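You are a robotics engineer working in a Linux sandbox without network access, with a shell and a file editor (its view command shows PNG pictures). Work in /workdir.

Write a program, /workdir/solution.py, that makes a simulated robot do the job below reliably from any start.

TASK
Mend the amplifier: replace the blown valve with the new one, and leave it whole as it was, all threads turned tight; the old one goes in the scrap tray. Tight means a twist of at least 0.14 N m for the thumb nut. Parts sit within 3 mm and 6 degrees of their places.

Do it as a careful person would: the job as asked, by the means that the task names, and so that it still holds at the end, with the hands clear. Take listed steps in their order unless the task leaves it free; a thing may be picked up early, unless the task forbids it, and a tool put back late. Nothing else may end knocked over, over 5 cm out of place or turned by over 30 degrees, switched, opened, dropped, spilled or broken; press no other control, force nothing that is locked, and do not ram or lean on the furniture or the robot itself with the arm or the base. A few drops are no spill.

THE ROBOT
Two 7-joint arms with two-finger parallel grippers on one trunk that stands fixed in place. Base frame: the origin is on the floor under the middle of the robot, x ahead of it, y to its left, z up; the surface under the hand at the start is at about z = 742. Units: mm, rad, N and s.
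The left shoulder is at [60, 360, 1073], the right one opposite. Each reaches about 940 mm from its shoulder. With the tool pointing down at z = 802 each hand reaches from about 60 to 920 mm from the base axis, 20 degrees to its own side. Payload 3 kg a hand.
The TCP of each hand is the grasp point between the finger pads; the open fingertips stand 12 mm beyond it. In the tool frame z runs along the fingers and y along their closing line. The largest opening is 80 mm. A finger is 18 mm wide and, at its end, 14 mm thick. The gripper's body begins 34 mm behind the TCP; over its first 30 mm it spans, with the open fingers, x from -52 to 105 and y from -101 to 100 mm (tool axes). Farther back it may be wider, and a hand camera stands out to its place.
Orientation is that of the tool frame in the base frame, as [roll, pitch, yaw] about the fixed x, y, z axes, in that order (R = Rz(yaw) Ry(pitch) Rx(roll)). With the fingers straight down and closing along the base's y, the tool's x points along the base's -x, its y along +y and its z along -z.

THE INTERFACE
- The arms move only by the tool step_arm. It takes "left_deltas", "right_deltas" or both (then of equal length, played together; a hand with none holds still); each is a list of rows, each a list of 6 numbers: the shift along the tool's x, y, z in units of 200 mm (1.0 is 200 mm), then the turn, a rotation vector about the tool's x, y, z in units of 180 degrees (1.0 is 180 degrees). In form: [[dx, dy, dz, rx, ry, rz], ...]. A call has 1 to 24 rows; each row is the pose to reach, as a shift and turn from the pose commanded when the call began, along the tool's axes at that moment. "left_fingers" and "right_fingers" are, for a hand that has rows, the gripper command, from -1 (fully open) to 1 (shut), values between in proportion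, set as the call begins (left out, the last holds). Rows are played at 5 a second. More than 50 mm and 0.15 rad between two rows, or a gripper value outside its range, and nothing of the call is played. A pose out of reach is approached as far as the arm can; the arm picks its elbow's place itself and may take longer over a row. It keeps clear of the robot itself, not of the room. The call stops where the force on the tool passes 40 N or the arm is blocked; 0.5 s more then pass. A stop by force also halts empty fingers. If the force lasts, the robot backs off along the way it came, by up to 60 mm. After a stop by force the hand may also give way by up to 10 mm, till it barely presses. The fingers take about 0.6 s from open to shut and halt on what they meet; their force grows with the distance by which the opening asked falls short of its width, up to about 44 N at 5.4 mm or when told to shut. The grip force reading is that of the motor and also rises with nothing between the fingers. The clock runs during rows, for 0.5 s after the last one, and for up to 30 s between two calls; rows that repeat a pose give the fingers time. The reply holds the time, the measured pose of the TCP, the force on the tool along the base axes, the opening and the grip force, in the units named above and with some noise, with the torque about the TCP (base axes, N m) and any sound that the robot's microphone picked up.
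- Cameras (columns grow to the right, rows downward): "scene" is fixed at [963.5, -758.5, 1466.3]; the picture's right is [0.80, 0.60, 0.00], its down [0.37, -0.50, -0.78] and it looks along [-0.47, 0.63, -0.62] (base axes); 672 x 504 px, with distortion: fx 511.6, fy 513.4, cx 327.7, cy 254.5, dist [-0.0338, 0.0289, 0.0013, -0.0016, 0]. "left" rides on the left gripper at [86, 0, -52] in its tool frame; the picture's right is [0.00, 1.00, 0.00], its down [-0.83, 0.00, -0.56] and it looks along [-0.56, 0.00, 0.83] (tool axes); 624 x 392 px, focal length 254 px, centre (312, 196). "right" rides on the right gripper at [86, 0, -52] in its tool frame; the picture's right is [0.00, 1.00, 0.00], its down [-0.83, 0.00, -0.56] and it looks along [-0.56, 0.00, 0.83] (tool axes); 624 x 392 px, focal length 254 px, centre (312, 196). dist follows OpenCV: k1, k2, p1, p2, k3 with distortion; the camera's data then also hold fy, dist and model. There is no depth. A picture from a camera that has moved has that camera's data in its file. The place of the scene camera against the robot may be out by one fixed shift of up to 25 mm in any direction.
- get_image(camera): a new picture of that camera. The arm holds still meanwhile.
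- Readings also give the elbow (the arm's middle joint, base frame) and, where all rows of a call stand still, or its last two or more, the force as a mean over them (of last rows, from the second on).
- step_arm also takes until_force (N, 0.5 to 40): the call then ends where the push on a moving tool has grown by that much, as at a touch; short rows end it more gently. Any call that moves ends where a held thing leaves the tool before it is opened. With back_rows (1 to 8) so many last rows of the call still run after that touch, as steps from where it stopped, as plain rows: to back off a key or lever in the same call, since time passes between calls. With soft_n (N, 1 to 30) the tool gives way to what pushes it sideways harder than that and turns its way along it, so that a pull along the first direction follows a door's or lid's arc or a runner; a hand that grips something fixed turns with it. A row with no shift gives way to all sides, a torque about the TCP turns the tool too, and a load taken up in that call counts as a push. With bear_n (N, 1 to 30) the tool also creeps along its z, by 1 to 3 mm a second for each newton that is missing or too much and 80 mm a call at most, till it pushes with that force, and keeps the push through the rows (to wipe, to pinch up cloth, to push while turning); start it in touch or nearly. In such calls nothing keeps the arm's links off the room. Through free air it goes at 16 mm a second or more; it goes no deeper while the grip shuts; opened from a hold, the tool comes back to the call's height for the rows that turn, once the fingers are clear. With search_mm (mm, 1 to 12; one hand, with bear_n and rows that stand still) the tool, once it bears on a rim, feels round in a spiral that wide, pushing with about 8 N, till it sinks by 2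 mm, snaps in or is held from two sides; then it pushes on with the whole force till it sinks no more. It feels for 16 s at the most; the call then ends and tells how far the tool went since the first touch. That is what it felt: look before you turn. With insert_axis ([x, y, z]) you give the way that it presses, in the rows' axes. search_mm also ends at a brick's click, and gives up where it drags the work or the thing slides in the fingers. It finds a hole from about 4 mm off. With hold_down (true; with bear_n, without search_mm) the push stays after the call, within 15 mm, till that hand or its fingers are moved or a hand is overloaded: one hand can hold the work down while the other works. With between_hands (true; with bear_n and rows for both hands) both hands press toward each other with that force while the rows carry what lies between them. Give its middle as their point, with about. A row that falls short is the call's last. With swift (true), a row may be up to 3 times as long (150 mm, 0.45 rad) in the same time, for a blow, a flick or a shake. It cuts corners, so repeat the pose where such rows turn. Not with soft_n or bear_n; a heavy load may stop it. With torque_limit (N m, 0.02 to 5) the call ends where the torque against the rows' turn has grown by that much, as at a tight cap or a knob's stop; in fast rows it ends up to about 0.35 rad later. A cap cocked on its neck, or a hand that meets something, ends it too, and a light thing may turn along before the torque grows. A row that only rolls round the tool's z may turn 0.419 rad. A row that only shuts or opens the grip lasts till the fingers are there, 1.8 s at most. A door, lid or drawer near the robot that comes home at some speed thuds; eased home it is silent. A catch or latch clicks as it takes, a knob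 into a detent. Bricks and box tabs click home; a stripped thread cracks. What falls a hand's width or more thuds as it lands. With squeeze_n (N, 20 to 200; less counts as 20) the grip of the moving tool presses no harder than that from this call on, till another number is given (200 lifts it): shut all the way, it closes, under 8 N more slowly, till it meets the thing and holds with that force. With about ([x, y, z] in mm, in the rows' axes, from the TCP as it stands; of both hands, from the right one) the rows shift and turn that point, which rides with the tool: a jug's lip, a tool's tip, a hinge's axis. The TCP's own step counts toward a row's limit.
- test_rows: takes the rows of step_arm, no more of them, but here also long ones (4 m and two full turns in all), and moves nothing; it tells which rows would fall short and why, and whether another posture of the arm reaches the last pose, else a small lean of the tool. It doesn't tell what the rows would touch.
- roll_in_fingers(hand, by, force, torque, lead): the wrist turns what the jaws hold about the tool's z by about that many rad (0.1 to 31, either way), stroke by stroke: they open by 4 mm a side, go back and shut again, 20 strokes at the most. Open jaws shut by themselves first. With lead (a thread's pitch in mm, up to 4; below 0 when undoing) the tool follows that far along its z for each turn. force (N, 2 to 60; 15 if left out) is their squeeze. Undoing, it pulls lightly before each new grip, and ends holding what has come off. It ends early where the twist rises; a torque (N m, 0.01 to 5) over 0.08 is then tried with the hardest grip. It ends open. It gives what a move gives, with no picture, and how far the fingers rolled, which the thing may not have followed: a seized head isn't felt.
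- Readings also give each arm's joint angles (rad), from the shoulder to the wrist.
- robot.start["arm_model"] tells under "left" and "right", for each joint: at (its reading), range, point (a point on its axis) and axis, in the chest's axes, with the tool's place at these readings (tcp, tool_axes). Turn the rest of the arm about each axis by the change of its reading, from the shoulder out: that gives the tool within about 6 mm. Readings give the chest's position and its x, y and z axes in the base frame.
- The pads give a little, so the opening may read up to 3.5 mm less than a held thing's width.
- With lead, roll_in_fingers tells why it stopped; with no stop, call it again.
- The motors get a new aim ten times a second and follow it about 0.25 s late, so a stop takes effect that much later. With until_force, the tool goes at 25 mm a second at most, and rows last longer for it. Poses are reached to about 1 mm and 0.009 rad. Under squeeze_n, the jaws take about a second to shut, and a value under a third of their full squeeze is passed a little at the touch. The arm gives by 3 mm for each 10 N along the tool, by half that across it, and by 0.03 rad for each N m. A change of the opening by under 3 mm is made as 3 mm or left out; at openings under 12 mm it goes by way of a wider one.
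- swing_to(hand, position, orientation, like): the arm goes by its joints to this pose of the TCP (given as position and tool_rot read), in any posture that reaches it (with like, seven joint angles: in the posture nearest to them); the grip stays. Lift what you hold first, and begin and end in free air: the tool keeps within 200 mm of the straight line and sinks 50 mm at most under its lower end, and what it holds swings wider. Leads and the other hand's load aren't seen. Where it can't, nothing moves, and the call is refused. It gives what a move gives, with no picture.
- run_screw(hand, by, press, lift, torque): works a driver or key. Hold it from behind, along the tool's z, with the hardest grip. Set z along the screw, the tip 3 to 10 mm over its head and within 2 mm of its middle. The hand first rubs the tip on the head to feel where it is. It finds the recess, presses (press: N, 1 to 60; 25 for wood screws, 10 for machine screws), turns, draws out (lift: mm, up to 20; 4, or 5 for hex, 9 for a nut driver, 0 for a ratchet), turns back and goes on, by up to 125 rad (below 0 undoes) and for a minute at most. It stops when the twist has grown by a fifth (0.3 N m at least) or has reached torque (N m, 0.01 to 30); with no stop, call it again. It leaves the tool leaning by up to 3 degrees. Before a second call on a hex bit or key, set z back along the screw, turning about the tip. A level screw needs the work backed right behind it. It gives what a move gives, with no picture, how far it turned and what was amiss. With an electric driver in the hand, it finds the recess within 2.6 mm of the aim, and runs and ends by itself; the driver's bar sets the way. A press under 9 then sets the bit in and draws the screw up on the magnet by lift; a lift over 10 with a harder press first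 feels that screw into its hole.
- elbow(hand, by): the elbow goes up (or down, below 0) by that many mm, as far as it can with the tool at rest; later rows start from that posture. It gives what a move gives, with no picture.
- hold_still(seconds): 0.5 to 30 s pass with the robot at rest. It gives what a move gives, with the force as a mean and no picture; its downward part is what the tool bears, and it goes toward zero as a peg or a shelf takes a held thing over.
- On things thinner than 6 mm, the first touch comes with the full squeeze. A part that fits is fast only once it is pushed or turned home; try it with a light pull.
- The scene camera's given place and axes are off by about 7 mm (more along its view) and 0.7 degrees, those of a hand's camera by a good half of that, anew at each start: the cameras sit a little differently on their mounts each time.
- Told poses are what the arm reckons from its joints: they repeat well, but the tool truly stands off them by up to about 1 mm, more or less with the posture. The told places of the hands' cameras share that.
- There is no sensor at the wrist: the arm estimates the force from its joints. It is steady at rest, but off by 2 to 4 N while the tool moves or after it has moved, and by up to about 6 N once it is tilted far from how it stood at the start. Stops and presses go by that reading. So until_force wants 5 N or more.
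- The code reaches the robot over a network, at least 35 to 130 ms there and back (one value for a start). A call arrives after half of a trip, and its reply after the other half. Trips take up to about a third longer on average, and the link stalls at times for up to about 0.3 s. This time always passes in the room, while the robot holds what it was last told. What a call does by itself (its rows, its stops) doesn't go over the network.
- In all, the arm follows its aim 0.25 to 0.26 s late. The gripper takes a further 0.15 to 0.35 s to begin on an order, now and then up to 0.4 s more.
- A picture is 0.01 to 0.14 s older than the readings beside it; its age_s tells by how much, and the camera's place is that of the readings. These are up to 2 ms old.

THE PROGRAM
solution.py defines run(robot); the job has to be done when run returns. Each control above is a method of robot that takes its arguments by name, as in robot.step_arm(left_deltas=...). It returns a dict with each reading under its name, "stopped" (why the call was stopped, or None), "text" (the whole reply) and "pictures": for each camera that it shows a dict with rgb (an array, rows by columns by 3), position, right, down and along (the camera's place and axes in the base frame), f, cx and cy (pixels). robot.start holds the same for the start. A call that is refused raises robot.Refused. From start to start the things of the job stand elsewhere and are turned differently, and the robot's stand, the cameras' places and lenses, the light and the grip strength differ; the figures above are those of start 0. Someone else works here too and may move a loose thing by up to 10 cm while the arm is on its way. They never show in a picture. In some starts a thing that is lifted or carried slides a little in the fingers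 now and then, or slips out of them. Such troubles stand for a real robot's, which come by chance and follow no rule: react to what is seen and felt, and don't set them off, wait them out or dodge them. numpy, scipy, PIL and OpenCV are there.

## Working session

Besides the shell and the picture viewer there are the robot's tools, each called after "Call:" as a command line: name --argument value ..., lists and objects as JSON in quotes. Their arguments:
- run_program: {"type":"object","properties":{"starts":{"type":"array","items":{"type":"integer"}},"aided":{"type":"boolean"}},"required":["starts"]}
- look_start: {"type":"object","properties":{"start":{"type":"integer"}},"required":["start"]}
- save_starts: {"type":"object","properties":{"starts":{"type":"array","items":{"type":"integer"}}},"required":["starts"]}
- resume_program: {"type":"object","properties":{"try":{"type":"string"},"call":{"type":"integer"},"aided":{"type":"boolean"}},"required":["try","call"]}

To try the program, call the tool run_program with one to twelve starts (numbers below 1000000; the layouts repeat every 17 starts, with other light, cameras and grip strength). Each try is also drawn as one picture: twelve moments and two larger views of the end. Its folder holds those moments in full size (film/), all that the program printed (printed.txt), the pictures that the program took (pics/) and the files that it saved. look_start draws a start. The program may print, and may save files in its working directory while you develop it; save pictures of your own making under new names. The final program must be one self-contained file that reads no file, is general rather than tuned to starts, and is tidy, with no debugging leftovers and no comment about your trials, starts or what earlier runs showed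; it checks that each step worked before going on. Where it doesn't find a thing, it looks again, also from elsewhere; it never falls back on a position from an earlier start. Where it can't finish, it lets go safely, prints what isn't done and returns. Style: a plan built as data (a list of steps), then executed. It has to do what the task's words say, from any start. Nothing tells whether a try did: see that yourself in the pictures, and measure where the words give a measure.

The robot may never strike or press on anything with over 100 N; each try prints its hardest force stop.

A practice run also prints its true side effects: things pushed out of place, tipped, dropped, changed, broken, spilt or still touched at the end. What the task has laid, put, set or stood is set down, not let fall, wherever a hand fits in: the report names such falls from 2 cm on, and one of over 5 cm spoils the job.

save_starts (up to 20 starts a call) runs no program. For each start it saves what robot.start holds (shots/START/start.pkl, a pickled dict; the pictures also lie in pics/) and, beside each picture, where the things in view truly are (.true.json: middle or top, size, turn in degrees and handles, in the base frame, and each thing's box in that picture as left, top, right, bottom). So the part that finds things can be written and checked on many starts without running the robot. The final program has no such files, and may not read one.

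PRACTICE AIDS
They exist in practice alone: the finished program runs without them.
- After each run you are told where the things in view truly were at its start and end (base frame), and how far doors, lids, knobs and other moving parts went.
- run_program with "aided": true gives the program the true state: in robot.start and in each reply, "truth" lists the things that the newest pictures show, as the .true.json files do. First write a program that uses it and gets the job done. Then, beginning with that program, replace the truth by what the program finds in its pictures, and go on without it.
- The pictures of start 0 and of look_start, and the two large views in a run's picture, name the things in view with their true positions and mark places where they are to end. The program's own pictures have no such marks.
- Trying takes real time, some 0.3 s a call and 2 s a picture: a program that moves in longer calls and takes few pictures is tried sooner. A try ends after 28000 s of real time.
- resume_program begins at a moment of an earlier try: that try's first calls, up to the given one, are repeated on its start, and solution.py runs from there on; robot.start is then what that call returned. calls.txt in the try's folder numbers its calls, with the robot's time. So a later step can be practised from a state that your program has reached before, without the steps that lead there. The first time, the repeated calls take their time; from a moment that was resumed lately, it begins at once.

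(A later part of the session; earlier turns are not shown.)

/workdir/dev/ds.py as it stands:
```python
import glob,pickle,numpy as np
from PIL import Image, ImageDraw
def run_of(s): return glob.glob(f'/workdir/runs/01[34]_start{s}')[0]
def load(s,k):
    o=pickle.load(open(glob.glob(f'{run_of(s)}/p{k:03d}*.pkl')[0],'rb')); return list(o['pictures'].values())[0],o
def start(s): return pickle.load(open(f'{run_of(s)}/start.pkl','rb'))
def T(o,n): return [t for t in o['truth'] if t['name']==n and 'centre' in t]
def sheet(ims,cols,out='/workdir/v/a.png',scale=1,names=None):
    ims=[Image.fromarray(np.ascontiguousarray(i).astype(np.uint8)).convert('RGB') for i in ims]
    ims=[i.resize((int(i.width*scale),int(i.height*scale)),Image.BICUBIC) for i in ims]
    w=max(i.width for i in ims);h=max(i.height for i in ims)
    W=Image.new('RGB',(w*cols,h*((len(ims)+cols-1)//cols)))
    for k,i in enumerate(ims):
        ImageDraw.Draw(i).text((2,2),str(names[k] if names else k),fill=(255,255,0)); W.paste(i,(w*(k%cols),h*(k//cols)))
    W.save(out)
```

Call:
run_program --starts '[3412,3413,3414,3415,3416,3429,3430,3431,3432,3433,3421,3425]' --aided false

```text
start 3412: the program ran to its end; ended at 1250 s after 792 calls; force stops 0; side effects: none; picture: runs/057_start3412/film.png
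truly, at the start (base frame, mm): valve amplifier middle [716.0, -3.0, 817.0], turned -87.0 degrees; valve cage middle [725.0, -55.0, 856.0], turned -87.0 degrees; new valve middle [362.0, -706.0, 765.0], turned -126.0 degrees; thumb nut middle [722.0, 7.0, 893.0], turned -87.0 degrees; thumb nut middle [729.0, -117.0, 893.0], turned -87.0 degrees; blown valve middle [725.0, -55.0, 842.0], turned -87.0 degrees; scrap tray top [572.0, -536.0, 753.0], turned 14.0 degrees; tailpiece middle [457.0, 55.0, 747.0], turned -90.0 degrees; finger guard middle [566.0, 129.0, 755.0], turned -90.0 degrees; orange duster middle [520.0, -118.0, 762.0], its own corners [[569.0, -86.0, 741.0], [595.0, -158.0, 743.0], [475.0, -88.0, 771.0], [455.0, -45.0, 741.0]], 20% lying open; pick tin middle [378.0, -105.0, 770.0], turned -90.0 degrees; pickup ring middle [447.0, 121.0, 744.0], turned -90.0 degrees; guard rest middle [567.0, 130.0, 747.0], turned -90.0 degrees; bridge middle [335.0, 60.0, 746.0], turned -90.0 degrees; covered pickup middle [335.0, 121.0, 753.0], turned -90.0 degrees; polish bottle middle [370.0, -180.0, 792.0], turned -90.0 degrees
truly, at the end (base frame, mm): valve amplifier middle [715.0, -4.0, 817.0], turned -87.0 degrees; valve cage middle [725.0, -56.0, 856.0], turned -87.0 degrees; new valve middle [725.0, -55.0, 842.0], turned -87.0 degrees; thumb nut middle [722.0, 7.0, 893.0], turned -7.0 degrees; thumb nut middle [728.0, -117.0, 893.0], turned -12.0 degrees; blown valve middle [582.0, -558.0, 767.0], turned 105.0 degrees; scrap tray top [572.0, -536.0, 753.0], turned 14.0 degrees; plywood job board middle [451.0, -489.0, 754.0], turned -88.0 degrees; scrap tray middle [572.0, -536.0, 761.0], turned 14.0 degrees; polish bottle middle [370.0, -180.0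, 792.0], turned -90.0 degrees; fret oil bottle middle [301.0, -180.0, 783.0], turned -90.0 degrees
The amplifier is mended.

start 3413: the program ran to its end; ended at 1333 s after 852 calls; force stops 0; side effects: none; picture: runs/057_start3413/film.png
truly, at the start (base frame, mm): valve amplifier middle [770.0, -71.0, 817.0], turned -130.0 degrees; valve cage middle [742.0, -115.0, 856.0], turned -130.0 degrees; new valve middle [558.0, -619.0, 765.0], turned 179.0 degrees; thumb nut middle [782.0, -68.0, 893.0], turned -130.0 degrees; thumb nut middle [702.0, -163.0, 893.0], turned -130.0 degrees; blown valve middle [742.0, -115.0, 842.0], turned -130.0 degrees; scrap tray top [407.0, -638.0, 754.0], turned -33.0 degrees; finger guard middle [566.0, 29.0, 755.0], turned -90.0 degrees; guard rest middle [567.0, 30.0, 747.0], turned -90.0 degrees; tailpiece middle [457.0, -45.0, 747.0], turned -90.0 degrees; pickup ring middle [447.0, 21.0, 744.0], turned -90.0 degrees; polish bottle middle [370.0, -280.0, 792.0], turned -90.0 degrees; pickup ring middle [447.0, 97.0, 744.0], turned -90.0 degrees; orange duster middle [520.0, -218.0, 762.0], its own corners [[569.0, -186.0, 741.0], [595.0, -258.0, 743.0], [475.0, -188.0, 771.0], [455.0, -145.0, 741.0]], 20% lying open
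truly, at the end (base frame, mm): valve amplifier middle [769.0, -72.0, 817.0], turned -131.0 degrees; valve cage middle [740.0, -115.0, 856.0], turned -131.0 degrees; new valve middle [741.0, -116.0, 842.0], turned -132.0 degrees; thumb nut middle [781.0, -69.0, 893.0], turned 163.0 degrees; thumb nut middle [700.0, -163.0, 893.0], turned -34.0 degrees; blown valve middle [409.0, -633.0, 769.0], turned -114.0 degrees; scrap tray top [407.0, -638.0, 754.0], turned -33.0 degrees; polish bottle middle [370.0, -280.0, 792.0], turned -90.0 degrees; scrap tray middle [407.0, -638.0, 762.0], turned -33.0 degrees; fret oil bottle middle [301.0, -280.0, 783.0], turned -90.0 degrees; plywood job board middle [497.0, -583.0, 754.0], turned -86.0 degrees; pick tin middle [378.0, -205.0, 770.0], turned -90.0 degrees; wax jar middle [301.0, -205.0, 765.0], turned -90.0 degrees; orange duster middle [520.0, -218.0, 762.0], its own corners [[569.0, -186.0, 741.0], [595.0, -258.0, 743.0], [475.0, -188.0, 771.0], [455.0, -145.0, 741.0]], 20% lying open
Trouble while I tried to start the far thumb nut: the right hand missed the thumb nut.
The amplifier is mended.

start 3414: the program ran to its end; ended at 1291 s after 802 calls; force stops 0; side effects: none; picture: runs/057_start3414/film.png
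truly, at the start (base frame, mm): valve amplifier middle [747.0, -20.0, 817.0], turned -94.0 degrees; valve cage middle [750.0, -73.0, 856.0], turned -94.0 degrees; new valve middle [371.0, -578.0, 765.0], turned -114.0 degrees; thumb nut middle [755.0, -11.0, 893.0], turned -94.0 degrees; thumb nut middle [746.0, -134.0, 893.0], turned -94.0 degrees; blown valve middle [750.0, -73.0, 842.0], turned -94.0 degrees; scrap tray top [542.0, -398.0, 754.0], turned 39.0 degrees; scrap tray middle [542.0, -398.0, 762.0], turned 39.0 degrees; polish bottle middle [420.0, -230.0, 792.0], turned -90.0 degrees; plywood job board middle [451.0, -526.0, 754.0], turned -90.0 degrees; orange duster middle [570.0, -168.0, 762.0], its own corners [[619.0, -136.0, 741.0], [645.0, -208.0, 743.0], [525.0, -138.0, 771.0], [505.0, -95.0, 741.0]], 20% lying open; fret oil bottle middle [351.0, -230.0, 783.0], turned -90.0 degrees; pick tin middle [428.0, -155.0, 770.0], turned -90.0 degrees; leaflet middle [849.0, -530.0, 873.0], turned -90.0 degrees; wax jar middle [351.0, -155.0, 765.0], turned -90.0 degrees
truly, at the end (base frame, mm): valve amplifier middle [747.0, -21.0, 817.0], turned -95.0 degrees; valve cage middle [750.0, -74.0, 856.0], turned -94.0 degrees; new valve middle [750.0, -73.0, 842.0], turned -98.0 degrees; thumb nut middle [755.0, -11.0, 893.0], turned -79.0 degrees; thumb nut middle [745.0, -135.0, 893.0], turned -89.0 degrees; blown valve middle [544.0, -402.0, 769.0], turned 122.0 degrees; scrap tray top [542.0, -398.0, 754.0], turned 39.0 degrees; plywood job board middle [451.0, -526.0, 754.0], turned -90.0 degrees; scrap tray middle [542.0, -398.0, 762.0], turned 39.0 degrees; polish bottle middle [420.0, -230.0, 792.0], turned -90.0 degrees; fret oil bottle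 middle [351.0, -230.0, 783.0], turned -90.0 degrees
The amplifier is mended.

start 3415: the program ran to its end; ended at 1159 s after 730 calls; force stops 0; side effects: none; picture: runs/057_start3415/film.png
truly, at the start (base frame, mm): valve amplifier middle [722.0, 250.0, 817.0], turned -87.0 degrees; valve cage middle [732.0, 199.0, 856.0], turned -87.0 degrees; new valve middle [457.0, -120.0, 765.0], turned -53.0 degrees; thumb nut middle [728.0, 260.0, 893.0], turned -87.0 degrees; thumb nut middle [736.0, 137.0, 893.0], turned -87.0 degrees; blown valve middle [732.0, 199.0, 842.0], turned -87.0 degrees; scrap tray top [513.0, -221.0, 754.0], turned -175.0 degrees; pick tin middle [378.0, 195.0, 770.0], turned -90.0 degrees; orange duster middle [520.0, 182.0, 762.0], its own corners [[569.0, 214.0, 741.0], [595.0, 142.0, 743.0], [475.0, 212.0, 771.0], [455.0, 255.0, 741.0]], 20% lying open; polish bottle middle [370.0, 120.0, 792.0], turned -90.0 degrees; tailpiece middle [457.0, 355.0, 747.0], turned -90.0 degrees; wax jar middle [301.0, 195.0, 765.0], turned -90.0 degrees; pickup ring middle [447.0, 421.0, 744.0], turned -90.0 degrees; bridge middle [335.0, 360.0, 746.0], turned -90.0 degrees; finger guard middle [566.0, 428.0, 755.0], turned -90.0 degrees; fret oil bottle middle [301.0, 120.0, 783.0], turned -90.0 degrees
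truly, at the end (base frame, mm): valve amplifier middle [722.0, 250.0, 817.0], turned -87.0 degrees; valve cage middle [733.0, 199.0, 856.0], turned -87.0 degrees; new valve middle [732.0, 198.0, 843.0], turned -89.0 degrees; thumb nut middle [728.0, 260.0, 893.0], turned -81.0 degrees; thumb nut middle [736.0, 137.0, 893.0], turned -90.0 degrees; blown valve middle [514.0, -216.0, 769.0], turned 88.0 degrees; scrap tray top [513.0, -221.0, 754.0], turned -175.0 degrees; covered pickup middle [335.0, 421.0, 753.0], turned -90.0 degrees; pickup ring middle [447.0, 497.0, 744.0], turned -90.0 degrees; pickup ring middle [447.0, 421.0, 744.0], turned -90.0 degrees; maple caddy middle [435.0, -558.0, 753.0], turned -90.0 degrees; bridge middle [335.0, 360.0, 746.0], turned -90.0 degrees; tailpiece middle [457.0, 355.0, 747.0], turned -90.0 degrees; finger guard middle [566.0, 428.0, 755.0], turned -90.0 degrees; guard rest middle [567.0, 430.0, 747.0], turned -90.0 degrees; pick tin middle [378.0, 195.0, 770.0], turned -90.0 degrees
The amplifier is mended.

start 3416: the program ran to its end; ended at 1463 s after 852 calls; force stops 0; side effects: none; picture: runs/057_start3416/film.png
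truly, at the start (base frame, mm): valve amplifier middle [815.0, 308.0, 817.0], turned -44.0 degrees; valve cage middle [858.0, 277.0, 856.0], turned -44.0 degrees; new valve middle [438.0, -83.0, 765.0], turned -119.0 degrees; thumb nut middle [813.0, 320.0, 893.0], turned -44.0 degrees; thumb nut middle [902.0, 234.0, 893.0], turned -44.0 degrees; blown valve middle [858.0, 277.0, 842.0], turned -44.0 degrees; scrap tray top [412.0, -253.0, 754.0], turned 82.0 degrees; polish bottle middle [420.0, 70.0, 792.0], turned -90.0 degrees; fret oil bottle middle [351.0, 70.0, 783.0], turned -90.0 degrees; pick tin middle [428.0, 145.0, 770.0], turned -90.0 degrees; wax jar middle [351.0, 145.0, 765.0], turned -90.0 degrees; scrap tray middle [412.0, -253.0, 762.0], turned 82.0 degrees; plywood job board middle [486.0, -235.0, 754.0], turned -84.0 degrees; orange duster middle [570.0, 132.0, 762.0], its own corners [[619.0, 164.0, 741.0], [645.0, 92.0, 743.0], [525.0, 162.0, 771.0], [505.0, 205.0, 741.0]], 20% lying open; finger guard middle [616.0, 378.0, 755.0], turned -90.0 degrees; pickup ring middle [497.0, 371.0, 744.0], turned -90.0 degrees
truly, at the end (base frame, mm): valve amplifier middle [815.0, 307.0, 817.0], turned -44.0 degrees; valve cage middle [857.0, 276.0, 856.0], turned -44.0 degrees; new valve middle [857.0, 276.0, 842.0], turned -45.0 degrees; thumb nut middle [813.0, 319.0, 893.0], turned 39.0 degrees; thumb nut middle [901.0, 232.0, 893.0], turned 13.0 degrees; blown valve middle [416.0, -254.0, 769.0], turned -2.0 degrees; scrap tray top [412.0, -253.0, 754.0], turned 82.0 degrees; covered pickup middle [385.0, 371.0, 753.0], turned -90.0 degrees; pickup ring middle [497.0, 447.0, 744.0], turned -90.0 degrees; pickup ring middle [497.0, 371.0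, 744.0], turned -90.0 degrees; bridge middle [385.0, 310.0, 746.0], turned -90.0 degrees; maple caddy middle [485.0, -608.0, 753.0], turned -90.0 degrees; scrap tray middle [412.0, -253.0, 762.0], turned 82.0 degrees; tailpiece middle [507.0, 305.0, 747.0], turned -90.0 degrees; finger guard middle [616.0, 378.0, 755.0], turned -90.0 degrees; plywood job board middle [486.0, -235.0, 754.0], turned -84.0 degrees
The amplifier is mended.

start 3429: the program ran to its end; ended at 1218 s after 780 calls; force stops 0; side effects: none; picture: runs/057_start3429/film.png
truly, at the start (base frame, mm): valve amplifier middle [716.0, -3.0, 817.0], turned -87.0 degrees; valve cage middle [725.0, -55.0, 856.0], turned -87.0 degrees; new valve middle [362.0, -706.0, 765.0], turned -126.0 degrees; thumb nut middle [722.0, 7.0, 893.0], turned -87.0 degrees; thumb nut middle [729.0, -117.0, 893.0], turned -87.0 degrees; blown valve middle [725.0, -55.0, 842.0], turned -87.0 degrees; scrap tray top [572.0, -536.0, 753.0], turned 14.0 degrees; plywood job board middle [451.0, -489.0, 754.0], turned -88.0 degrees; scrap tray middle [572.0, -536.0, 761.0], turned 14.0 degrees; polish bottle middle [370.0, -180.0, 792.0], turned -90.0 degrees; fret oil bottle middle [301.0, -180.0, 783.0], turned -90.0 degrees; finger guard middle [566.0, 129.0, 755.0], turned -90.0 degrees; leaflet middle [799.0, -480.0, 873.0], turned -90.0 degrees; orange duster middle [520.0, -118.0, 762.0], its own corners [[569.0, -86.0, 741.0], [595.0, -158.0, 743.0], [475.0, -88.0, 771.0], [455.0, -45.0, 741.0]], 20% lying open; guard rest middle [567.0, 130.0, 747.0], turned -90.0 degrees
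truly, at the end (base frame, mm): valve amplifier middle [715.0, -4.0, 817.0], turned -88.0 degrees; valve cage middle [723.0, -56.0, 856.0], turned -88.0 degrees; new valve middle [724.0, -55.0, 842.0], turned -89.0 degrees; thumb nut middle [722.0, 6.0, 893.0], turned -66.0 degrees; thumb nut middle [727.0, -117.0, 893.0], turned -50.0 degrees; blown valve middle [583.0, -559.0, 767.0], turned 106.0 degrees; scrap tray top [572.0, -536.0, 753.0], turned 14.0 degrees; plywood job board middle [451.0, -489.0, 754.0], turned -88.0 degrees; scrap tray middle [572.0, -536.0, 761.0], turned 14.0 degrees; polish bottle middle [370.0, -180.0, 792.0], turned -90.0 degrees; fret oil bottle middle [301.0, -180.0, 783.0], turned -90.0 degrees
The amplifier is mended.

start 3430: the program ran to its end; ended at 1274 s after 804 calls; force stops 0; side effects: none; picture: runs/057_start3430/film.png
truly, at the start (base frame, mm): valve amplifier middle [770.0, -71.0, 817.0], turned -130.0 degrees; valve cage middle [742.0, -115.0, 856.0], turned -130.0 degrees; new valve middle [558.0, -619.0, 765.0], turned 179.0 degrees; thumb nut middle [782.0, -68.0, 893.0], turned -130.0 degrees; thumb nut middle [702.0, -163.0, 893.0], turned -130.0 degrees; blown valve middle [742.0, -115.0, 842.0], turned -130.0 degrees; scrap tray top [407.0, -638.0, 754.0], turned -33.0 degrees; polish bottle middle [370.0, -280.0, 792.0], turned -90.0 degrees
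truly, at the end (base frame, mm): valve amplifier middle [769.0, -71.0, 817.0], turned -131.0 degrees; valve cage middle [741.0, -115.0, 856.0], turned -131.0 degrees; new valve middle [741.0, -116.0, 843.0], turned -132.0 degrees; thumb nut middle [781.0, -68.0, 893.0], turned 133.0 degrees; thumb nut middle [700.0, -162.0, 893.0], turned -33.0 degrees; blown valve middle [411.0, -634.0, 769.0], turned -116.0 degrees; scrap tray top [407.0, -638.0, 754.0], turned -33.0 degrees; polish bottle middle [370.0, -280.0, 792.0], turned -90.0 degrees; fret oil bottle middle [301.0, -280.0, 783.0], turned -90.0 degrees; scrap tray middle [407.0, -638.0, 762.0], turned -33.0 degrees; plywood job board middle [497.0, -583.0, 754.0], turned -86.0 degrees; pick tin middle [378.0, -205.0, 770.0], turned -90.0 degrees; wax jar middle [301.0, -205.0, 765.0], turned -90.0 degrees; orange duster middle [520.0, -218.0, 762.0], its own corners [[569.0, -186.0, 741.0], [595.0, -258.0, 743.0], [475.0, -188.0, 771.0], [455.0, -145.0, 741.0]], 20% lying open
The amplifier is mended.

start 3431: the program ran to its end; ended at 1285 s after 802 calls; force stops 0; side effects: none; picture: runs/057_start3431/film.png
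truly, at the start (base frame, mm): valve amplifier middle [747.0, -21.0, 817.0], turned -94.0 degrees; valve cage middle [750.0, -73.0, 856.0], turned -94.0 degrees; new valve middle [371.0, -578.0, 765.0], turned -114.0 degrees; thumb nut middle [755.0, -11.0, 893.0], turned -94.0 degrees; thumb nut middle [746.0, -135.0, 893.0], turned -94.0 degrees; blown valve middle [750.0, -73.0, 842.0], turned -94.0 degrees; scrap tray top [542.0, -398.0, 754.0], turned 39.0 degrees; scrap tray middle [542.0, -398.0, 762.0], turned 39.0 degrees; polish bottle middle [420.0, -230.0, 792.0], turned -90.0 degrees
truly, at the end (base frame, mm): valve amplifier middle [748.0, -21.0, 817.0], turned -94.0 degrees; valve cage middle [751.0, -74.0, 856.0], turned -94.0 degrees; new valve middle [751.0, -73.0, 842.0], turned -95.0 degrees; thumb nut middle [755.0, -12.0, 893.0], turned -72.0 degrees; thumb nut middle [746.0, -135.0, 893.0], turned -90.0 degrees; blown valve middle [540.0, -394.0, 769.0], turned -42.0 degrees; scrap tray top [542.0, -398.0, 754.0], turned 39.0 degrees; plywood job board middle [451.0, -526.0, 754.0], turned -90.0 degrees; scrap tray middle [542.0, -398.0, 762.0], turned 39.0 degrees; polish bottle middle [420.0, -230.0, 792.0], turned -90.0 degrees; fret oil bottle middle [351.0, -230.0, 783.0], turned -90.0 degrees
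The amplifier is mended.

start 3432: the program ran to its end; ended at 1222 s after 774 calls; force stops 0; side effects: none; picture: runs/057_start3432/film.png
truly, at the start (base frame, mm): valve amplifier middle [722.0, 250.0, 817.0], turned -87.0 degrees; valve cage middle [732.0, 199.0, 856.0], turned -87.0 degrees; new valve middle [457.0, -120.0, 765.0], turned -53.0 degrees; thumb nut middle [728.0, 260.0, 893.0], turned -87.0 degrees; thumb nut middle [736.0, 137.0, 893.0], turned -87.0 degrees; blown valve middle [732.0, 199.0, 842.0], turned -87.0 degrees; scrap tray top [513.0, -221.0, 754.0], turned -175.0 degrees; polish bottle middle [370.0, 120.0, 792.0], turned -90.0 degrees; plywood job board middle [488.0, -182.0, 754.0], turned -86.0 degrees; fret oil bottle middle [301.0, 120.0, 783.0], turned -90.0 degrees; scrap tray middle [513.0, -221.0, 762.0], turned -175.0 degrees; finger guard middle [566.0, 428.0, 755.0], turned -90.0 degrees; tailpiece middle [457.0, 355.0, 747.0], turned -90.0 degrees; orange duster middle [520.0, 182.0, 762.0], its own corners [[569.0, 214.0, 741.0], [595.0, 142.0, 743.0], [475.0, 212.0, 771.0], [455.0, 255.0, 741.0]], 20% lying open; guard rest middle [567.0, 430.0, 747.0], turned -90.0 degrees; pick tin middle [378.0, 195.0, 770.0], turned -90.0 degrees
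truly, at the end (base frame, mm): valve amplifier middle [720.0, 249.0, 817.0], turned -87.0 degrees; valve cage middle [729.0, 198.0, 856.0], turned -87.0 degrees; new valve middle [730.0, 198.0, 842.0], turned -88.0 degrees; thumb nut middle [727.0, 260.0, 893.0], turned -136.0 degrees; thumb nut middle [732.0, 136.0, 893.0], turned -26.0 degrees; blown valve middle [515.0, -227.0, 769.0], turned -78.0 degrees; scrap tray top [513.0, -221.0, 754.0], turned -175.0 degrees; covered pickup middle [335.0, 421.0, 753.0], turned -90.0 degrees; pickup ring middle [447.0, 497.0, 744.0], turned -90.0 degrees; pickup ring middle [447.0, 421.0, 744.0], turned -90.0 degrees; maple caddy middle [435.0, -558.0, 753.0], turned -90.0 degrees; bridge middle [335.0, 360.0, 746.0], turned -90.0 degrees; tailpiece middle [457.0, 355.0, 747.0], turned -90.0 degrees; finger guard middle [566.0, 428.0, 755.0], turned -90.0 degrees; guard rest middle [567.0, 430.0, 747.0], turned -90.0 degrees; pick tin middle [378.0, 195.0, 770.0], turned -90.0 degrees
Trouble while I tried to start the far thumb nut: the left hand missed the thumb nut.
The amplifier is mended.

start 3433: the program ran to its end; ended at 1423 s after 832 calls; force stops 0; side effects: none; picture: runs/057_start3433/film.png
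truly, at the start (base frame, mm): valve amplifier middle [815.0, 308.0, 817.0], turned -44.0 degrees; valve cage middle [858.0, 277.0, 856.0], turned -44.0 degrees; new valve middle [438.0, -82.0, 765.0], turned -119.0 degrees; thumb nut middle [813.0, 320.0, 893.0], turned -44.0 degrees; thumb nut middle [902.0, 235.0, 893.0], turned -44.0 degrees; blown valve middle [858.0, 277.0, 842.0], turned -44.0 degrees; scrap tray top [412.0, -253.0, 754.0], turned 83.0 degrees; plywood job board middle [486.0, -235.0, 754.0], turned -84.0 degrees; polish bottle middle [420.0, 70.0, 792.0], turned -90.0 degrees; leaflet middle [849.0, -230.0, 873.0], turned -90.0 degrees; orange duster middle [570.0, 132.0, 762.0], its own corners [[619.0, 164.0, 741.0], [645.0, 92.0, 743.0], [525.0, 162.0, 771.0], [505.0, 205.0, 741.0]], 20% lying open; scrap tray middle [412.0, -253.0, 762.0], turned 83.0 degrees; covered pickup middle [385.0, 371.0, 753.0], turned -90.0 degrees; pickup ring middle [497.0, 371.0, 744.0], turned -90.0 degrees; tailpiece middle [507.0, 305.0, 747.0], turned -90.0 degrees; bridge middle [385.0, 310.0, 746.0], turned -90.0 degrees
truly, at the end (base frame, mm): valve amplifier middle [815.0, 307.0, 817.0], turned -44.0 degrees; valve cage middle [856.0, 276.0, 856.0], turned -44.0 degrees; new valve middle [857.0, 276.0, 842.0], turned -44.0 degrees; thumb nut middle [812.0, 319.0, 893.0], turned -143.0 degrees; thumb nut middle [901.0, 233.0, 893.0], turned -4.0 degrees; blown valve middle [407.0, -252.0, 769.0], turned 166.0 degrees; scrap tray top [412.0, -253.0, 754.0], turned 83.0 degrees; covered pickup middle [385.0, 371.0, 753.0], turned -90.0 degrees; pickup ring middle [497.0, 447.0, 744.0], turned -90.0 degrees; pickup ring middle [497.0, 371.0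, 744.0], turned -90.0 degrees; bridge middle [385.0, 310.0, 746.0], turned -90.0 degrees; maple caddy middle [485.0, -608.0, 753.0], turned -90.0 degrees; scrap tray middle [412.0, -253.0, 762.0], turned 83.0 degrees; tailpiece middle [507.0, 305.0, 747.0], turned -90.0 degrees; finger guard middle [616.0, 379.0, 755.0], turned -90.0 degrees; plywood job board middle [486.0, -235.0, 754.0], turned -84.0 degrees
The amplifier is mended.

start 3421: the program ran to its end; ended at 2178 s after 1345 calls; force stops 0; side effects: new valve on the floor; picture: runs/057_start3421/film.png
truly, at the start (base frame, mm): valve amplifier middle [785.0, 163.0, 817.0], turned -80.0 degrees; valve cage middle [801.0, 113.0, 856.0], turned -80.0 degrees; new valve middle [432.0, -194.0, 765.0], turned 53.0 degrees; thumb nut middle [790.0, 175.0, 893.0], turned -80.0 degrees; thumb nut middle [812.0, 52.0, 893.0], turned -80.0 degrees; blown valve middle [801.0, 113.0, 842.0], turned -80.0 degrees; scrap tray top [498.0, -317.0, 754.0], turned -147.0 degrees; scrap tray middle [498.0, -317.0, 762.0], turned -147.0 degrees; leaflet middle [799.0, -280.0, 873.0], turned -90.0 degrees; plywood job board middle [405.0, -289.0, 754.0], turned -86.0 degrees; finger guard middle [566.0, 328.0, 755.0], turned -90.0 degrees; orange duster middle [520.0, 82.0, 762.0], its own corners [[569.0, 114.0, 741.0], [595.0, 42.0, 743.0], [475.0, 112.0, 771.0], [455.0, 155.0, 741.0]], 20% lying open; tailpiece middle [457.0, 255.0, 747.0], turned -90.0 degrees; guard rest middle [567.0, 330.0, 747.0], turned -90.0 degrees
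truly, at the end (base frame, mm): valve amplifier middle [784.0, 163.0, 817.0], turned -80.0 degrees; valve cage middle [656.0, 117.0, 788.0], turned 8.0 degrees; thumb nut middle [646.0, 207.0, 746.0], turned 4.0 degrees; thumb nut middle [656.0, 26.0, 746.0], turned -117.0 degrees; blown valve middle [501.0, -316.0, 769.0], turned 117.0 degrees; scrap tray top [498.0, -317.0, 754.0], turned -147.0 degrees; pickup ring middle [447.0, 397.0, 744.0], turned -90.0 degrees; covered pickup middle [335.0, 321.0, 753.0], turned -90.0 degrees; pickup ring middle [447.0, 321.0, 744.0], turned -90.0 degrees; scrap tray middle [498.0, -317.0, 762.0], turned -147.0 degrees; plywood job board middle [405.0, -289.0, 754.0], turned -86.0 degrees; maple caddy middle [435.0, -658.0, 753.0], turned -90.0 degrees; bridge middle [335.0, 260.0, 746.0], turned -90.0 degrees; finger guard middle [566.0, 328.0, 755.0], turned -90.0 degrees; tailpiece middle [457.0, 255.0, 747.0], turned -90.0 degrees; guard rest middle [567.0, 330.0, 747.0], turned -90.0 degrees
Trouble while I tried to put the near thumb nut aside: the thumb nut slipped out of the left hand.
Trouble while I tried to fit the new valve: the new valve slipped out of the right hand.
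Trouble while I tried to fit the new valve: I cannot find the new valve.
Trouble while I tried to fit the new valve: I cannot find the new valve.
Trouble while I tried to fit the new valve: I cannot find the new valve.
Trouble while I tried to fit the new valve: I cannot find the new valve.
Trouble while I tried to fit the new valve: I cannot find the new valve.
Stopped. Not done: fit the new valve; put the cage back; start the near thumb nut; screw the near thumb nut tight; start the far thumb nut; screw the far thumb nut tight; take the hands clear.

start 3425: the program ran to its end; ended at 1328 s after 767 calls; force stops 0; side effects: none; picture: runs/057_start3425/film.png
truly, at the start (base frame, mm): valve amplifier middle [779.0, 173.0, 817.0], turned -63.0 degrees; valve cage middle [809.0, 130.0, 856.0], turned -63.0 degrees; new valve middle [489.0, -305.0, 765.0], turned -145.0 degrees; thumb nut middle [781.0, 185.0, 893.0], turned -63.0 degrees; thumb nut middle [838.0, 75.0, 893.0], turned -63.0 degrees; blown valve middle [809.0, 130.0, 842.0], turned -63.0 degrees; scrap tray top [574.0, -144.0, 751.0], turned -95.0 degrees; leaflet middle [799.0, -280.0, 873.0], turned -90.0 degrees; scrap tray middle [575.0, -144.0, 759.0], turned -95.0 degrees; finger guard middle [566.0, 329.0, 755.0], turned -90.0 degrees; guard rest middle [567.0, 330.0, 747.0], turned -90.0 degrees; plywood job board middle [434.0, -283.0, 754.0], turned -93.0 degrees; tailpiece middle [457.0, 255.0, 747.0], turned -90.0 degrees; pickup ring middle [447.0, 321.0, 744.0], turned -90.0 degrees; pickup ring middle [447.0, 397.0, 744.0], turned -90.0 degrees; orange duster middle [520.0, 82.0, 762.0], its own corners [[569.0, 114.0, 741.0], [595.0, 42.0, 743.0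], [475.0, 112.0, 771.0], [455.0, 155.0, 741.0]], 20% lying open
truly, at the end (base frame, mm): valve amplifier middle [779.0, 173.0, 817.0], turned -63.0 degrees; valve cage middle [809.0, 129.0, 856.0], turned -63.0 degrees; new valve middle [809.0, 130.0, 842.0], turned -65.0 degrees; thumb nut middle [781.0, 185.0, 893.0], turned -33.0 degrees; thumb nut middle [837.0, 74.0, 893.0], turned -5.0 degrees; blown valve middle [600.0, -146.0, 763.0], turned -6.0 degrees; scrap tray top [574.0, -144.0, 751.0], turned -95.0 degrees; pickup ring middle [447.0, 397.0, 744.0], turned -90.0 degrees; covered pickup middle [335.0, 321.0, 753.0], turned -90.0 degrees; pickup ring middle [447.0, 321.0, 744.0], turned -90.0 degrees; plywood job board middle [434.0, -283.0, 754.0], turned -93.0 degrees; maple caddy middle [435.0, -658.0, 753.0], turned -90.0 degrees; bridge middle [335.0, 260.0, 746.0], turned -90.0 degrees; finger guard middle [566.0, 329.0, 755.0], turned -90.0 degrees; tailpiece middle [457.0, 255.0, 747.0], turned -90.0 degrees; guard rest middle [567.0, 330.0, 747.0], turned -90.0 degrees
The amplifier is mended.
```

View /workdir/runs/057_start3421/film.png

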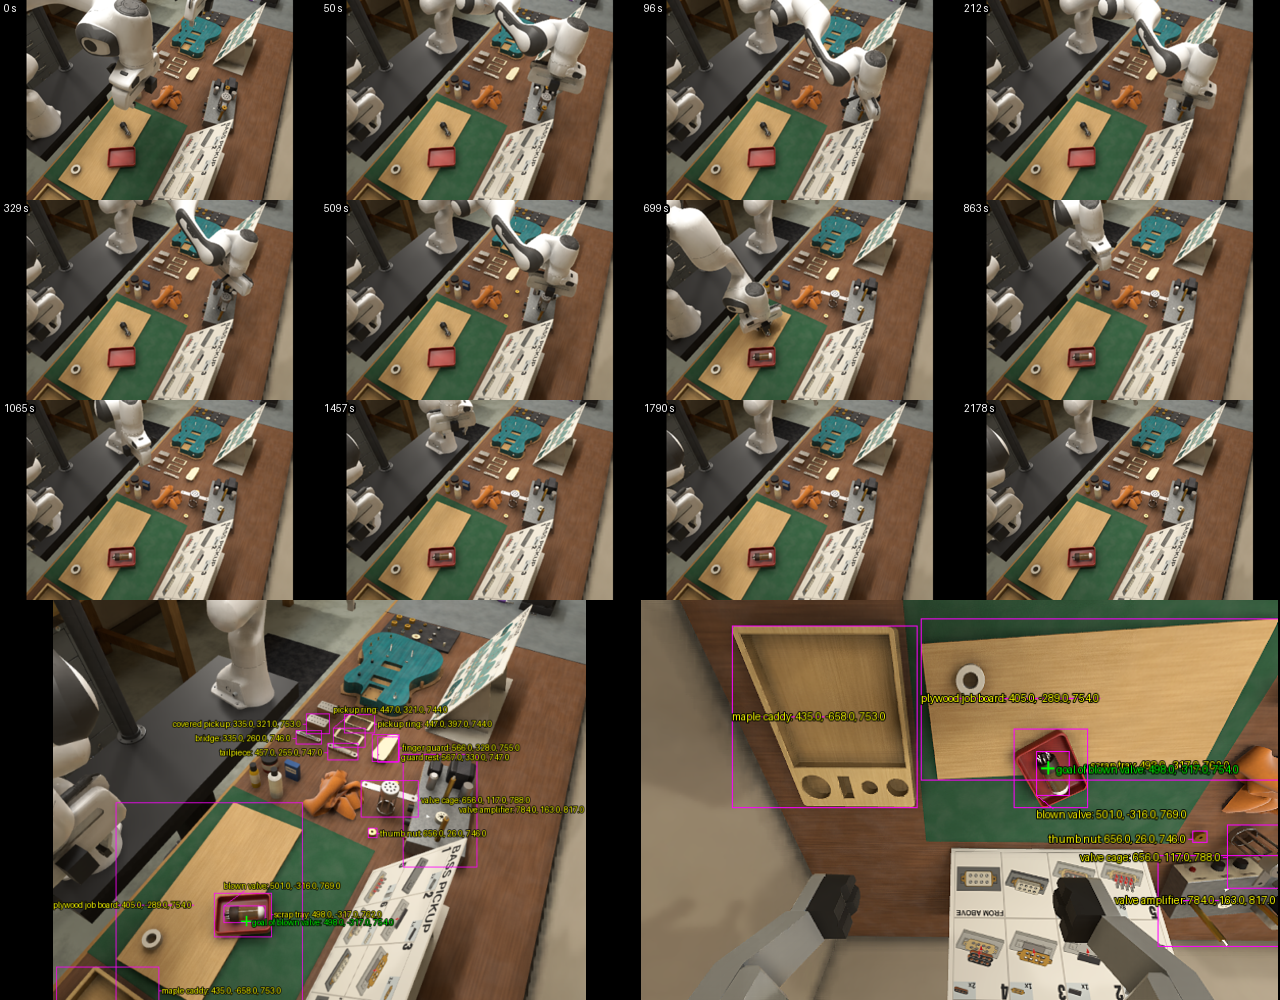

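```bash
cd /workdir && ls runs/057_start3421 && cat runs/057_start3421/printed.txt && ls runs/057_start3421/pics | wc -l && head -5 runs/057_start3421/calls.txt && wc -l runs/057_start3421/calls.txt
```

```text
calls.txt
film
film.png
pics
printed.txt
solution.py
Trouble while I tried to put the near thumb nut aside: the thumb nut slipped out of the left hand.
Trouble while I tried to fit the new valve: the new valve slipped out of the right hand.
Trouble while I tried to fit the new valve: I cannot find the new valve.
Trouble while I tried to fit the new valve: I cannot find the new valve.
Trouble while I tried to fit the new valve: I cannot find the new valve.
Trouble while I tried to fit the new valve: I cannot find the new valve.
Trouble while I tried to fit the new valve: I cannot find the new valve.
Stopped. Not done: fit the new valve; put the cage back; start the near thumb nut; screw the near thumb nut tight; start the far thumb nut; screw the far thumb nut tight; take the hands clear.
474
1 3.0 s step_arm
2 4.2 s hold_still
3 4.3 s get_image
4 6.7 s step_arm
5 7.9 s hold_still
1345 runs/057_start3421/calls.txt
```

```bash
cd /workdir && awk '$2>640 && $2<790' runs/057_start3421/calls.txt | tr '\n' ';' | fold -w 4000; echo; ls runs/057_start3421/pics | grep png | sed -n 55,110p | tr '\n' ' '; cat dev/L.py | head -60
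```

```text
355 641.5 s step_arm;356 644.1 s step_arm;357 645.4 s step_arm;358 646.6 s hold_still;359 646.7 s get_image;360 648.2 s step_arm;361 650.8 s step_arm;362 652.0 s step_arm;363 653.2 s hold_still;364 653.3 s get_image;365 655.5 s step_arm;366 659.3 s step_arm;367 660.5 s step_arm;368 661.7 s hold_still;369 661.8 s get_image;370 663.3 s step_arm;371 665.9 s step_arm;372 667.1 s step_arm;373 668.3 s hold_still;374 668.4 s get_image;375 669.8 s step_arm;376 672.4 s step_arm;377 673.6 s step_arm;378 674.8 s hold_still;379 674.9 s get_image;380 678.4 s test_rows;381 679.4 s step_arm;382 680.9 s step_arm;383 684.9 s step_arm;384 686.1 s step_arm;385 691.5 s step_arm;386 692.3 s step_arm;387 693.5 s hold_still;388 694.3 s step_arm;389 695.5 s hold_still;390 698.7 s step_arm;391 700.1 s step_arm;392 702.1 s step_arm;393 704.2 s step_arm;394 705.5 s step_arm;395 706.6 s step_arm;396 709.0 s step_arm;397 710.2 s hold_still;398 710.3 s get_image;399 713.1 s step_arm;400 714.3 s hold_still;401 714.4 s get_image;402 718.8 s step_arm;403 720.0 s hold_still;404 720.1 s get_image;405 725.3 s step_arm;406 729.1 s step_arm;407 730.3 s step_arm;408 731.5 s hold_still;409 731.6 s get_image;410 733.0 s step_arm;411 735.6 s step_arm;412 736.8 s step_arm;413 738.0 s hold_still;414 738.1 s get_image;415 739.6 s step_arm;416 742.3 s step_arm;417 743.6 s step_arm;418 744.8 s hold_still;419 744.9 s get_image;420 748.2 s step_arm;421 752.6 s step_arm;422 753.9 s step_arm;423 755.1 s hold_still;424 755.2 s get_image;425 756.6 s step_arm;426 759.2 s step_arm;427 760.5 s step_arm;428 761.7 s hold_still;429 761.8 s get_image;430 763.2 s step_arm;431 766.1 s step_arm;432 767.3 s step_arm;433 768.5 s hold_still;434 768.5 s get_image;435 772.0 s step_arm;436 776.2 s step_arm;437 777.4 s step_arm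;438 778.6 s hold_still;439 778.8 s get_image;440 780.2 s step_arm;441 782.8 s step_arm;442 784.0 s step_arm;443 785.2 s hold_still;444 785.3 s get_image;445 786.9 s step_arm;446 789.6 s step_arm;
1192_left.png 1197_left.png 1202_left.png 1207_left.png 1212_left.png 1217_left.png 1222_left.png 1231_right.png 1234_right.png 1237_right.png 1242_left.png 1247_left.png 1252_left.png 1257_left.png 1262_left.png 1267_left.png 1272_left.png 1277_left.png 1282_left.png 1288_left.png 1293_left.png 1298_left.png 1303_left.png 1308_left.png 1313_left.png 1318_right.png 1322_left.png 1326_left.png 1331_left.png 1336_left.png 1341_right.png 1345_left.png 1349_right.png 1352_right.png 1357_left.png 1360_left.png 1363_left.png 1367_left.png 1372_left.png 1377_left.png 1381_left.png 1386_left.png 1391_left.png 1396_left.png 1401_left.png 1406_left.png 1411_left.png 172_left.png 266_left.png 269_left.png 272_left.png 276_left.png 280_left.png 285_left.png 290_left.png 318_left.png import glob,pickle,json,sys,os,re
for f in sorted(glob.glob('/workdir/src/[a-z]_*.py')): exec(compile(open(f).read(),f,'exec'))
from ds import sheet,T
from PIL import Image
np.set_printoptions(precision=2,suppress=True,linewidth=200)
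def rd(run,s): return glob.glob(f'/workdir/runs/{int(run):03d}_start{s}')[0]
def pic(run,s,k):
    d=rd(run,s); o=pickle.load(open(f'{d}/m{k:03d}.pkl','rb')); (c,p),=o['pictures'].items()
    fs=sorted((f for f in glob.glob(d+'/pics/*.png') if not os.path.basename(f).startswith('000_')),key=lambda f:int(os.path.basename(f).split('_')[0]))
    p['rgb']=np.array(Image.open(fs[k-1]).convert('RGB')); assert c in fs[k-1]; return p,o
def npics(run,s): return len(glob.glob(rd(run,s)+'/m*.pkl'))
def show(items,cols=3,scale=.8,gam=.8):
    sheet([255*(pic(*i)[0]['rgb']/255.)**gam for i in items],cols,scale=scale,names=items)
if __name__=='__main__':
    show([tuple(int(x) for x in a.split(':')) for a in sys.argv[3:]],int(sys.argv[1]),float(sys.argv[2]))
def pads_of(run,s,h):
    d=rd(run,s); j=json.load(open(f'{d}/pics/000_{h}.json')); j={k:(np.array(v) if isinstance(v,list) else v) for k,v in j.items()}
    j['rgb']=np.array(Image.open(f'{d}/pics/000_{h}.png').convert('RGB'))
    st=pickle.load(open(d+'/start.pkl','rb')) if os.path.exists(d+'/start.pkl') else __import__('ds').start(s)
    p=np.array(st[h+'_position']); R=Rotation.from_euler('xyz',st[h+'_tool_rot']).as_matrix()
    return __import__('types').SimpleNamespace(fix=fit_pads(dict(j,position=(j['position']-p)@R,right=j['right']@R,down=j['down']@R,along=j['along']@R)))
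```

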